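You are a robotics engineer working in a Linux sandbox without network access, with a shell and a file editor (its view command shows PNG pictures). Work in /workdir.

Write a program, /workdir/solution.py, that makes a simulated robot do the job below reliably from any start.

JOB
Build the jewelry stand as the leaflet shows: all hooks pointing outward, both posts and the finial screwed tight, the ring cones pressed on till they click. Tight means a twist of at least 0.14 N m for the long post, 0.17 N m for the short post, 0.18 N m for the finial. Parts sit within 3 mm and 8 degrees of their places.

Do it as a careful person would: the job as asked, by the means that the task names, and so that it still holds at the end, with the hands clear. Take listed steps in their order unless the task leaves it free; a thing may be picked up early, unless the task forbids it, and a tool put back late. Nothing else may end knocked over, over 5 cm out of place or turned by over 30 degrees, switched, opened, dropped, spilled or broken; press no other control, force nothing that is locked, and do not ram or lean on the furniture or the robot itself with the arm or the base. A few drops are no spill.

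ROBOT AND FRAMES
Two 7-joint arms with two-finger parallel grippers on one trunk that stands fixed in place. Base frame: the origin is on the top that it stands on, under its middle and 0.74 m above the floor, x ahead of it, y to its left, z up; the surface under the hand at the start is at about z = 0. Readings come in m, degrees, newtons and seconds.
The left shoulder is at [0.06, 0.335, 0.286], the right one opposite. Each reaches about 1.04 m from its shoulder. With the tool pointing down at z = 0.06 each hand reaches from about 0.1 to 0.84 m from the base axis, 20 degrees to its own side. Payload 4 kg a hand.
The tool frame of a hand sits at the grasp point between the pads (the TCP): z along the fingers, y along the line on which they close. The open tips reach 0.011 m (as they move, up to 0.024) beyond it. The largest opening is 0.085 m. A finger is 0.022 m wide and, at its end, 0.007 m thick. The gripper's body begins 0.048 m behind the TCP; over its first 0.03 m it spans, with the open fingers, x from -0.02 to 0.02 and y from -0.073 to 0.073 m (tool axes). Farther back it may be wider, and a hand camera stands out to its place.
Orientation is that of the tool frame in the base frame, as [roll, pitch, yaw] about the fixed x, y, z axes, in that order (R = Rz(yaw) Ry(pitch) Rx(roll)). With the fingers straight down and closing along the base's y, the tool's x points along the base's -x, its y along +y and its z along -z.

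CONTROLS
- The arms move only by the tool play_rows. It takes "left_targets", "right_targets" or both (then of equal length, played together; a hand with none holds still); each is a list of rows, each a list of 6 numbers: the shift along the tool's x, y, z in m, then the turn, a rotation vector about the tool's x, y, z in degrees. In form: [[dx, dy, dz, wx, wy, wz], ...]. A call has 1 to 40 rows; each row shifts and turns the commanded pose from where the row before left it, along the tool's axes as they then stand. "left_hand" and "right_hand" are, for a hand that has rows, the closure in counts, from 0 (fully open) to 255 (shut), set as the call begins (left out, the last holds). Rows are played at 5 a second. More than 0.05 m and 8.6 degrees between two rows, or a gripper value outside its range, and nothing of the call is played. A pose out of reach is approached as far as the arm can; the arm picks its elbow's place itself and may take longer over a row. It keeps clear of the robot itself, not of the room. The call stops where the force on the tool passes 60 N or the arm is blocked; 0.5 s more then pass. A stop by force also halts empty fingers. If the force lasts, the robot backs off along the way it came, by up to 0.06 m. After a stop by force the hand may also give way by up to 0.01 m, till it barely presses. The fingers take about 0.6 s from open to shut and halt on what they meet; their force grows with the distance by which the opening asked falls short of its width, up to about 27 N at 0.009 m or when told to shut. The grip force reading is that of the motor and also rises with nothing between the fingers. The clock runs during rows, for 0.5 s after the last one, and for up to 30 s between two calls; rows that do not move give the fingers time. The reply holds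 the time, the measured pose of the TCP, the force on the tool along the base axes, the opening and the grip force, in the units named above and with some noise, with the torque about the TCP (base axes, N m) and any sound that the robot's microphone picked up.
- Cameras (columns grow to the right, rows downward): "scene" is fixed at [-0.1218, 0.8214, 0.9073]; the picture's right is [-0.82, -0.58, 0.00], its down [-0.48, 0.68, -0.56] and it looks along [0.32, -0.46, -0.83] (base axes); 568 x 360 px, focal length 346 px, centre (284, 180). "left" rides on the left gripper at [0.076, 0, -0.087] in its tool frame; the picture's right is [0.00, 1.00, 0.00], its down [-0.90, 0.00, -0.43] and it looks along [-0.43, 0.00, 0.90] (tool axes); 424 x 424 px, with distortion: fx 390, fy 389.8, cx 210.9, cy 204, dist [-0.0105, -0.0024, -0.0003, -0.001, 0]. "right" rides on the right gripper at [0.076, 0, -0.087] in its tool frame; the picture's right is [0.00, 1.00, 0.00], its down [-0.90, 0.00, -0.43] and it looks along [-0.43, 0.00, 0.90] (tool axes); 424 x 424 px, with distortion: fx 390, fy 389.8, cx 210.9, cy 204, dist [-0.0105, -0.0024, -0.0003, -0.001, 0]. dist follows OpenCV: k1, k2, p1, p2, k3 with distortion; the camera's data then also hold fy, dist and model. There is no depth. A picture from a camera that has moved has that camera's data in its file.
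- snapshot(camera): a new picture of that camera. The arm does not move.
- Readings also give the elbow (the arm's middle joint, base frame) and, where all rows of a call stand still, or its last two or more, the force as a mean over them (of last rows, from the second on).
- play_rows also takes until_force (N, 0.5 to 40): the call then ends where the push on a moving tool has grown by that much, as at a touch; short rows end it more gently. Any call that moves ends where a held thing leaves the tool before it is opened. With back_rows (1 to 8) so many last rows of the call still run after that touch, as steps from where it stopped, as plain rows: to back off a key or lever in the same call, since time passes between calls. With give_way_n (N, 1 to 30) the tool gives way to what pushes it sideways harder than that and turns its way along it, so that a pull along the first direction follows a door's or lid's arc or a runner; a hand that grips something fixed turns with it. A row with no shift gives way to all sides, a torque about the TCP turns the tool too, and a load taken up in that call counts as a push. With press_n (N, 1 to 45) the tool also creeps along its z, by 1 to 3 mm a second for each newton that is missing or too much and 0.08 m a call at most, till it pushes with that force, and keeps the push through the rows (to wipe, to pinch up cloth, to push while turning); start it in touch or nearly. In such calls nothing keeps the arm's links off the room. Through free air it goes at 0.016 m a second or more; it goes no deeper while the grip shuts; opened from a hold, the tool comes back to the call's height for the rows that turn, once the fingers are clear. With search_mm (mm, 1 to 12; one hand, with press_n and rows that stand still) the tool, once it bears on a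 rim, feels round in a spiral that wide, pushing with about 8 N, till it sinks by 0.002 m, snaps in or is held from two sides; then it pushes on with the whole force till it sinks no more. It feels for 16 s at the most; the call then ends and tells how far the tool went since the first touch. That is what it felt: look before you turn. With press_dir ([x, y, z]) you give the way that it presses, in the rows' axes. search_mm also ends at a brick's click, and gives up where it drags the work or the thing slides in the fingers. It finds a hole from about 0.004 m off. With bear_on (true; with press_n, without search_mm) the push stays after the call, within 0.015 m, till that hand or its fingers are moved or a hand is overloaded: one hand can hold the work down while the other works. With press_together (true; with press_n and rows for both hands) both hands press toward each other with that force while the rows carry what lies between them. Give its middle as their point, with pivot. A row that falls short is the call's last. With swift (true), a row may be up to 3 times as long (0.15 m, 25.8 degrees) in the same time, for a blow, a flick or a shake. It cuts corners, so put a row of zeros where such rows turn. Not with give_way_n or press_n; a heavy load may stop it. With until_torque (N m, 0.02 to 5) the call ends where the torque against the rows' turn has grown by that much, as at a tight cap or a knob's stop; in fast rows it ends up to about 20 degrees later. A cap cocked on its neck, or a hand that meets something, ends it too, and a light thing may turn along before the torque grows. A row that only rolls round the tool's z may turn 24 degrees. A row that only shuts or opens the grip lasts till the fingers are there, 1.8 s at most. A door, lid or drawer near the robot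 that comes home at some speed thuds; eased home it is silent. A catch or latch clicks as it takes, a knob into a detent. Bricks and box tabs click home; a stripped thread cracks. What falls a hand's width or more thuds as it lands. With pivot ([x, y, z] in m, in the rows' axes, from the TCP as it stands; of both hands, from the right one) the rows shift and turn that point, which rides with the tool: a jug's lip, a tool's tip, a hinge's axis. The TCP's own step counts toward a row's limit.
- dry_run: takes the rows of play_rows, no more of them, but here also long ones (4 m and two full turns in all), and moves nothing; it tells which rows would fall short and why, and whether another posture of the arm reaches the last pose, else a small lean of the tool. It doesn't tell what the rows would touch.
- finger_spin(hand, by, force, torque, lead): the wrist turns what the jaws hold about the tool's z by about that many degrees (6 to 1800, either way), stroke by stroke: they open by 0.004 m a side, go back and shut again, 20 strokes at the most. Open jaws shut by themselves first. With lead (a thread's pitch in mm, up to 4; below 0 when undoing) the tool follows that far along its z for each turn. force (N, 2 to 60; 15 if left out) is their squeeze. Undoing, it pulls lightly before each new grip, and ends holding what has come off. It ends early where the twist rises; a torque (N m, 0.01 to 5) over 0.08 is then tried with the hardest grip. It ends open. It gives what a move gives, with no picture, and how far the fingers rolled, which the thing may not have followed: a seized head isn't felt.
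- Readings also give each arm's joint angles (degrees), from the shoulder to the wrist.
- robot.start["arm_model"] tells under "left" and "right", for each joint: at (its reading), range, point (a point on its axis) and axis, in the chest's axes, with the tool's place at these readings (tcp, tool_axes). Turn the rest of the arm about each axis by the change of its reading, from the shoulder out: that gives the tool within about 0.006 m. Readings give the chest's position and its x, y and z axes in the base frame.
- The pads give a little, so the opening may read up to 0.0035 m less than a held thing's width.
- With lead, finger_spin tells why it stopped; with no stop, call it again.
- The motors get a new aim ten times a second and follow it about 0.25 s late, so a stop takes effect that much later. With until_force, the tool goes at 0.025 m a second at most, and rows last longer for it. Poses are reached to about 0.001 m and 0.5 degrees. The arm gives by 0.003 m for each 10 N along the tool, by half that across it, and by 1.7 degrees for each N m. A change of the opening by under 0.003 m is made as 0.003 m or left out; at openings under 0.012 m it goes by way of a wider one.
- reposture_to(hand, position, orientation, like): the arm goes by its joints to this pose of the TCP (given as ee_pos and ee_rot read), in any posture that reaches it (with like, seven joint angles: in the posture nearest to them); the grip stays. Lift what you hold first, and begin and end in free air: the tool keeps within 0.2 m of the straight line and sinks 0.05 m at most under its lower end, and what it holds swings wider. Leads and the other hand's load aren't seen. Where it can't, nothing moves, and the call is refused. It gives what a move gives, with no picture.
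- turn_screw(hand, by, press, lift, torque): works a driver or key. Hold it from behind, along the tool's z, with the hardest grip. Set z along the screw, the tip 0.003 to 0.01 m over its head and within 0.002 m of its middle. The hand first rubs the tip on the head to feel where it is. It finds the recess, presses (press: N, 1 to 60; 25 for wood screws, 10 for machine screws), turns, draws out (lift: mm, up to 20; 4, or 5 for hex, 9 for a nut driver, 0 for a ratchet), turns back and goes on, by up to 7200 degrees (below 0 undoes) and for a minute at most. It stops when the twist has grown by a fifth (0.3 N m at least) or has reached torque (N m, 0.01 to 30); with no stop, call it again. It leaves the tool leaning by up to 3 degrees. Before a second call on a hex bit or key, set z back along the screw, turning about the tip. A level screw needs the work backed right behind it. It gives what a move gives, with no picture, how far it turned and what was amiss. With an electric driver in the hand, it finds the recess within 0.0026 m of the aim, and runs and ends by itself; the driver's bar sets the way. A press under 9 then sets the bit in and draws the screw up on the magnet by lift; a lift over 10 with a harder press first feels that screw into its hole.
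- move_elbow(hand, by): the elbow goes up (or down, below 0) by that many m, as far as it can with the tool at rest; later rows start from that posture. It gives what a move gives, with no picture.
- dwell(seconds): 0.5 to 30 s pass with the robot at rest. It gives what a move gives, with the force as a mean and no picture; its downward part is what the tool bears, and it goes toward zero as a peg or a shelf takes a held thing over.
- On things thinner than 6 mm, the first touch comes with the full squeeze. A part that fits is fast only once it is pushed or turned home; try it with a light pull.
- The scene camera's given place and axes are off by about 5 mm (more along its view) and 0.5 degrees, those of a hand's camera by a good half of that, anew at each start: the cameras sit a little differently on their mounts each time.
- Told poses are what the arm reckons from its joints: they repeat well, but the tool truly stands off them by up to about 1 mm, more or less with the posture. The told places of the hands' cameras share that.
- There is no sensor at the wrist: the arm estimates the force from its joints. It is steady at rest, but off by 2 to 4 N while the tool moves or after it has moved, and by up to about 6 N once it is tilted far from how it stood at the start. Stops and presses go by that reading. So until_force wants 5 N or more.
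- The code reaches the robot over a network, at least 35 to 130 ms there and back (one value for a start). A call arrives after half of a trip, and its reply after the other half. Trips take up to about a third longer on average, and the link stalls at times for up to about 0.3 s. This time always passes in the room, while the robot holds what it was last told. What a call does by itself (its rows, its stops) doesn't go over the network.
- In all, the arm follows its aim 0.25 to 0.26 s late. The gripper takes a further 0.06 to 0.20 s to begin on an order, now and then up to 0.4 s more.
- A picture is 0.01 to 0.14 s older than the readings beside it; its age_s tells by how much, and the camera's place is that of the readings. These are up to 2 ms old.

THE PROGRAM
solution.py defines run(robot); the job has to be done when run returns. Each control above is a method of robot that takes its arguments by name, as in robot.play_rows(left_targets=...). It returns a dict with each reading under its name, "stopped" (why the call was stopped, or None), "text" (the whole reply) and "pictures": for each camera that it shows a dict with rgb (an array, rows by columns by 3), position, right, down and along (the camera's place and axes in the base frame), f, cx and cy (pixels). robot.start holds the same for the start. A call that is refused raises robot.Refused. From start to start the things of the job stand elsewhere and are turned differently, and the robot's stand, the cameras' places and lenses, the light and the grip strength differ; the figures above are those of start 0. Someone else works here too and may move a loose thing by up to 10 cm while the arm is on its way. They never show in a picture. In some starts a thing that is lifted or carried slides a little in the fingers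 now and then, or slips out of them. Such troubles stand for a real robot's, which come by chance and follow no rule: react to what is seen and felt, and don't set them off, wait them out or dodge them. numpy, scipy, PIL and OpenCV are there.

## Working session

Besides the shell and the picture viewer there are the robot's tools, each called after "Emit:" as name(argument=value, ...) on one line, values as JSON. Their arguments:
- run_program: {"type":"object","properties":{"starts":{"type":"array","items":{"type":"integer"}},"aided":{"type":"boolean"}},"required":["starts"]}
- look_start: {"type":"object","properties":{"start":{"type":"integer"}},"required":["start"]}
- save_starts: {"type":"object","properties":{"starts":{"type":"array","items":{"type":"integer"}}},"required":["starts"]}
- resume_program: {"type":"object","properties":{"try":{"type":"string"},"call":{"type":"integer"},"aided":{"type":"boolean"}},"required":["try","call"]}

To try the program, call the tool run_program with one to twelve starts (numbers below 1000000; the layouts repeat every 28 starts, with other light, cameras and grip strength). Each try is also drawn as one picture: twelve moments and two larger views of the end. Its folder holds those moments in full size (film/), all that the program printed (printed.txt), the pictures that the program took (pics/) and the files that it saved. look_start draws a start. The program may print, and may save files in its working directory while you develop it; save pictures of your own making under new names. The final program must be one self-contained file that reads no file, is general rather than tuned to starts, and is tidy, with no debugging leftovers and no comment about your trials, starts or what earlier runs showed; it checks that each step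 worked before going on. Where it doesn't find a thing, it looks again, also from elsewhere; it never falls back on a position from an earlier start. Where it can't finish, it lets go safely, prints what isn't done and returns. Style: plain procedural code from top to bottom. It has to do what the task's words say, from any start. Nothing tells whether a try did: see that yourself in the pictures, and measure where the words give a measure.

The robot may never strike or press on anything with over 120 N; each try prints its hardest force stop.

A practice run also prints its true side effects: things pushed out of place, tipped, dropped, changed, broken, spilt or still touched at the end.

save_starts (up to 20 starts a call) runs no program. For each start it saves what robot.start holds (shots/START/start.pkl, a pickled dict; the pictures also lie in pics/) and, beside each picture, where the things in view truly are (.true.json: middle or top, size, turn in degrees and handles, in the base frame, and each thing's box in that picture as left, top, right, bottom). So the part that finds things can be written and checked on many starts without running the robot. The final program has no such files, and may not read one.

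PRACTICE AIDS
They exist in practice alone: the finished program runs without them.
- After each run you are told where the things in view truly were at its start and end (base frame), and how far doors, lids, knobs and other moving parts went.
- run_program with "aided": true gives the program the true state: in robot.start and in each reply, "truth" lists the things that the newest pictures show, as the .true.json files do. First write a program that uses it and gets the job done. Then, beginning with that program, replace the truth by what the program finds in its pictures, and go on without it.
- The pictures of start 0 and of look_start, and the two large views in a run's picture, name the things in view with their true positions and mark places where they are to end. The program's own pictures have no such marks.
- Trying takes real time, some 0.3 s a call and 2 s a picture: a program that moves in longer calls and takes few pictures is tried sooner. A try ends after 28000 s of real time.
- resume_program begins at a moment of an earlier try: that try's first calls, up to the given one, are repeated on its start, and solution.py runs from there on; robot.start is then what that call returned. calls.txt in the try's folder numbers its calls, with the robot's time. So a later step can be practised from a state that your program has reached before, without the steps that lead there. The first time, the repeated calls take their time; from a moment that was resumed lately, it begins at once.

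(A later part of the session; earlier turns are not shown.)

View /workdir/tmp/e0.png

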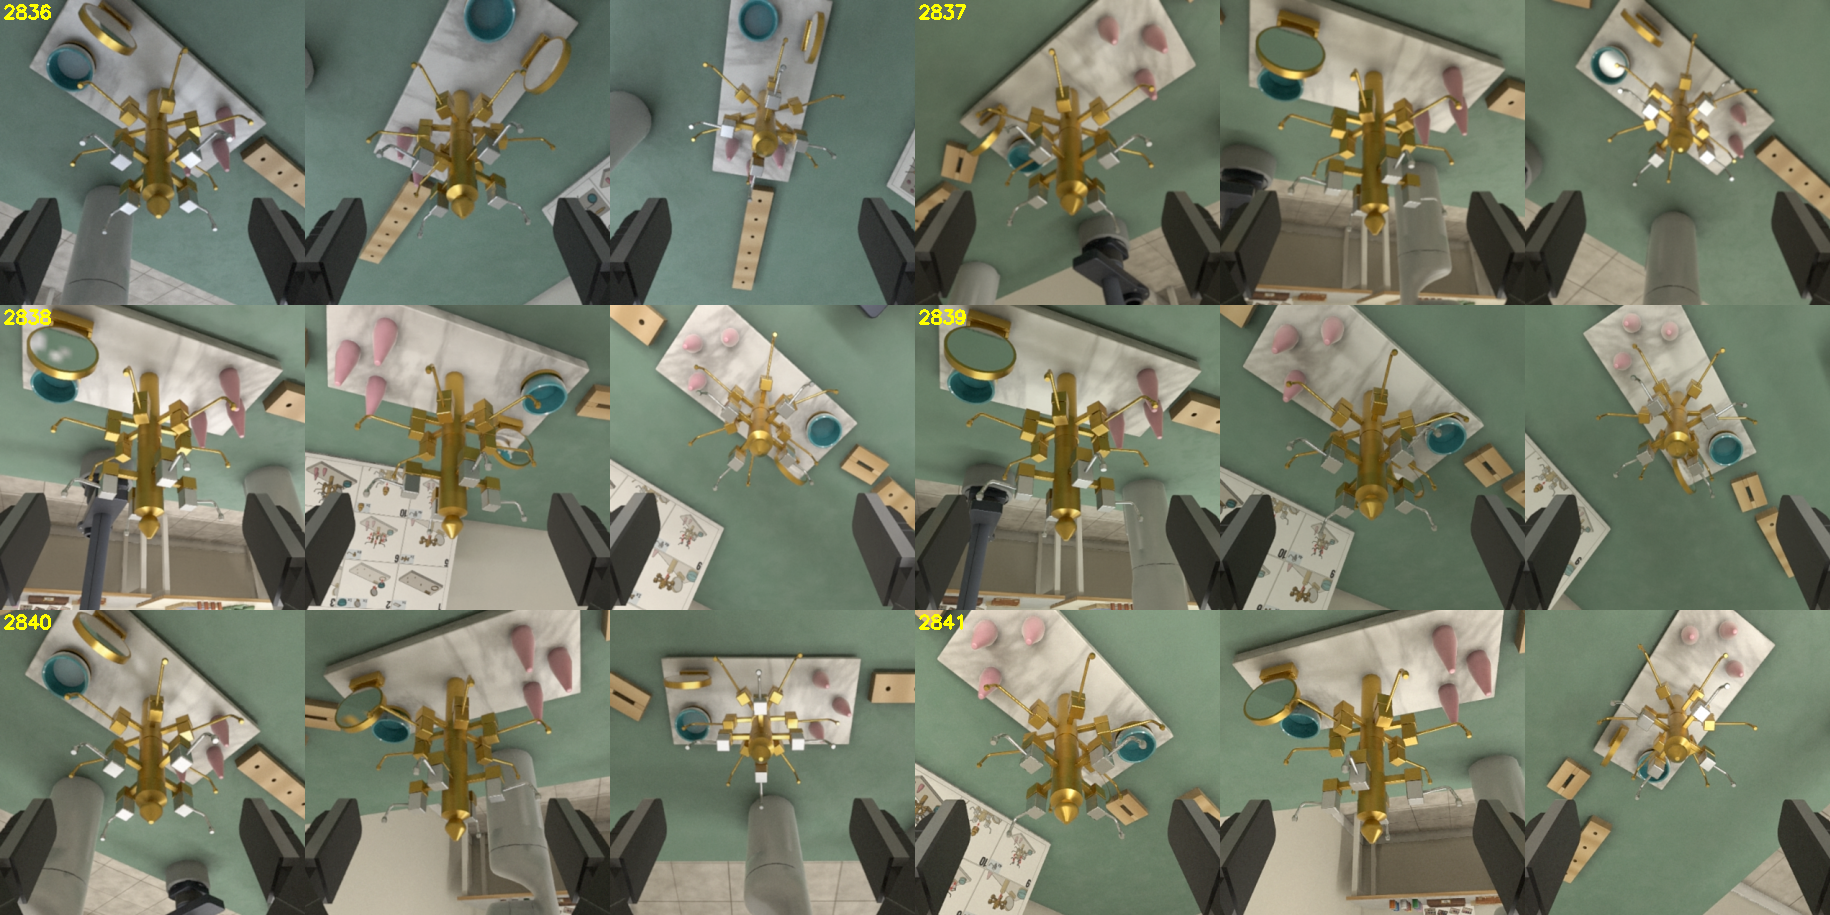

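View /workdir/tmp/e1.png

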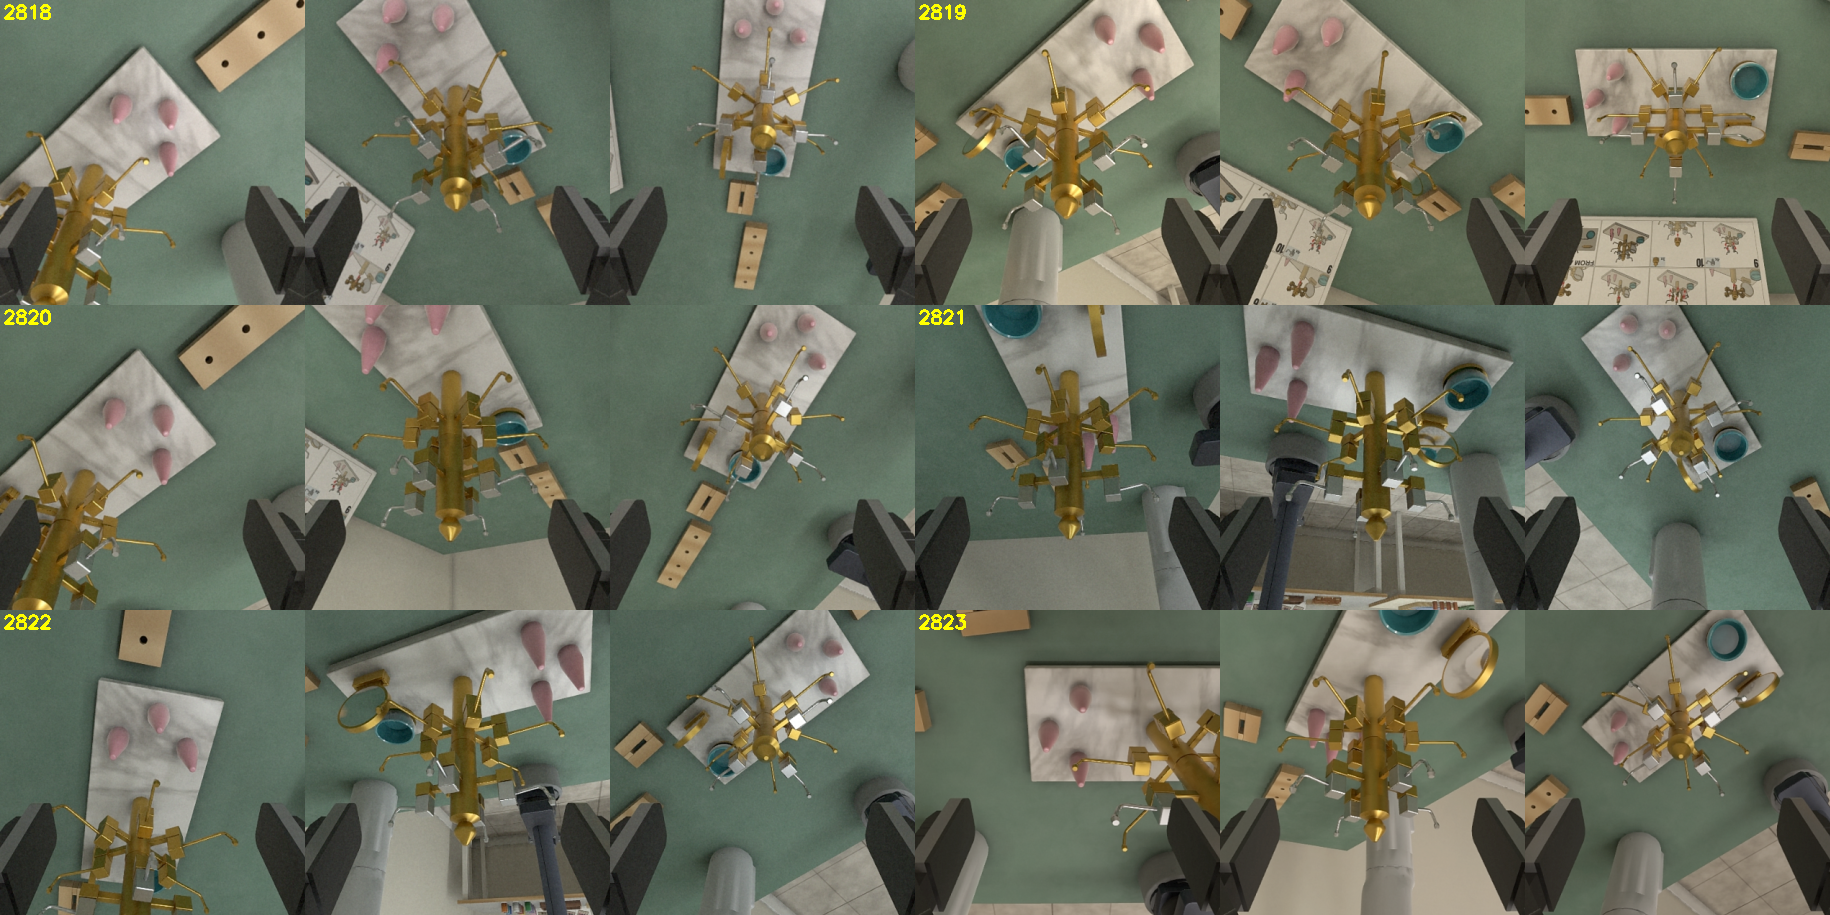

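```bash
cd /workdir && python - <<'E'
import glob,os,cv2,numpy as np
rows=[]
for s in range(2842,2846):
    fs=sorted(glob.glob(f'runs/078_start{s}/pics/*.png'),key=lambda f:int(os.path.basename(f).split('_')[0]))[-4:]
    r=np.hstack([cv2.resize(cv2.imread(f),(380,380),interpolation=cv2.INTER_AREA) for f in fs])
    cv2.putText(r,str(s),(2,22),0,.8,(0,255,255),2); rows.append(r)
cv2.imwrite('tmp/e2.png',np.vstack(rows))
E
```

```text
(no output)
```

View /workdir/tmp/e2.png

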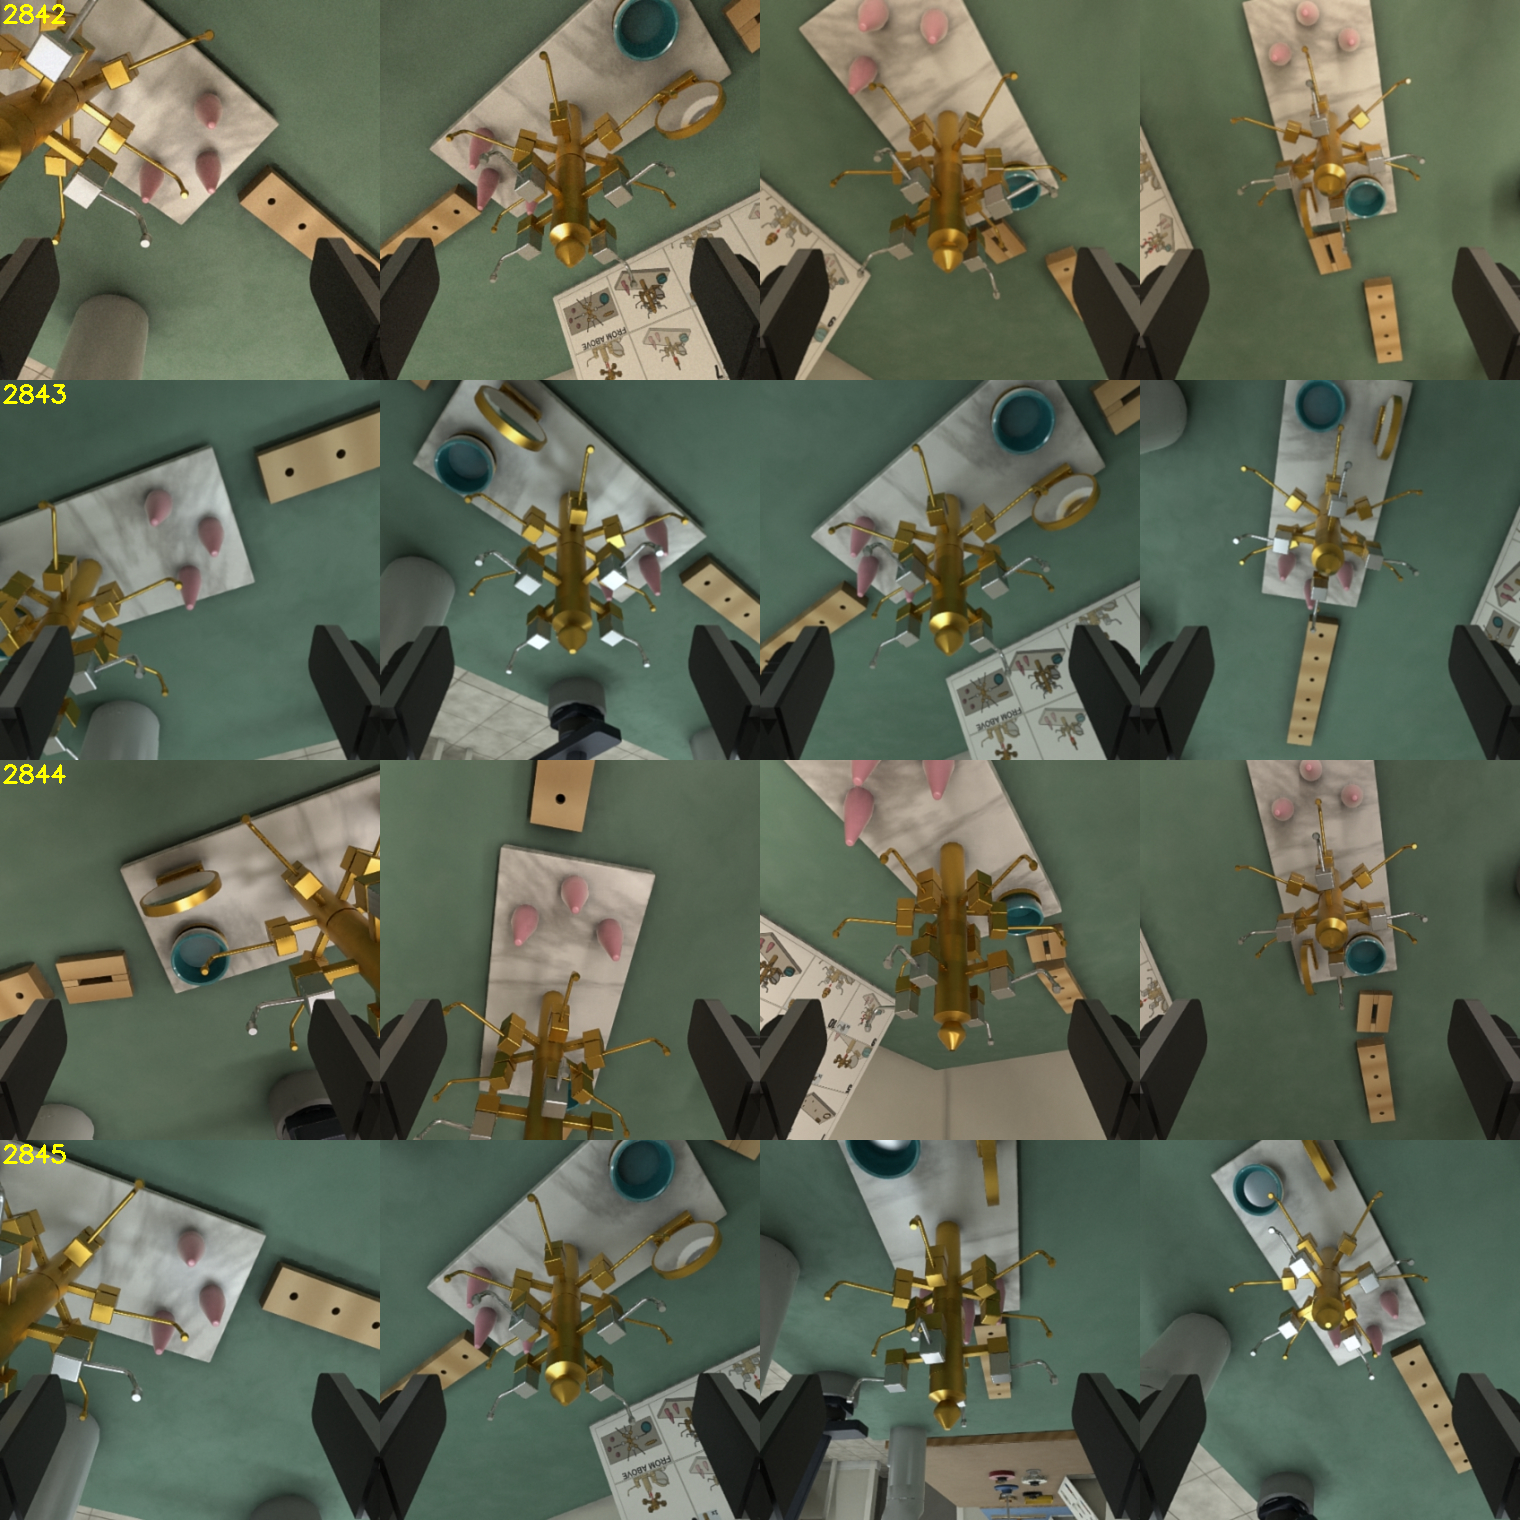

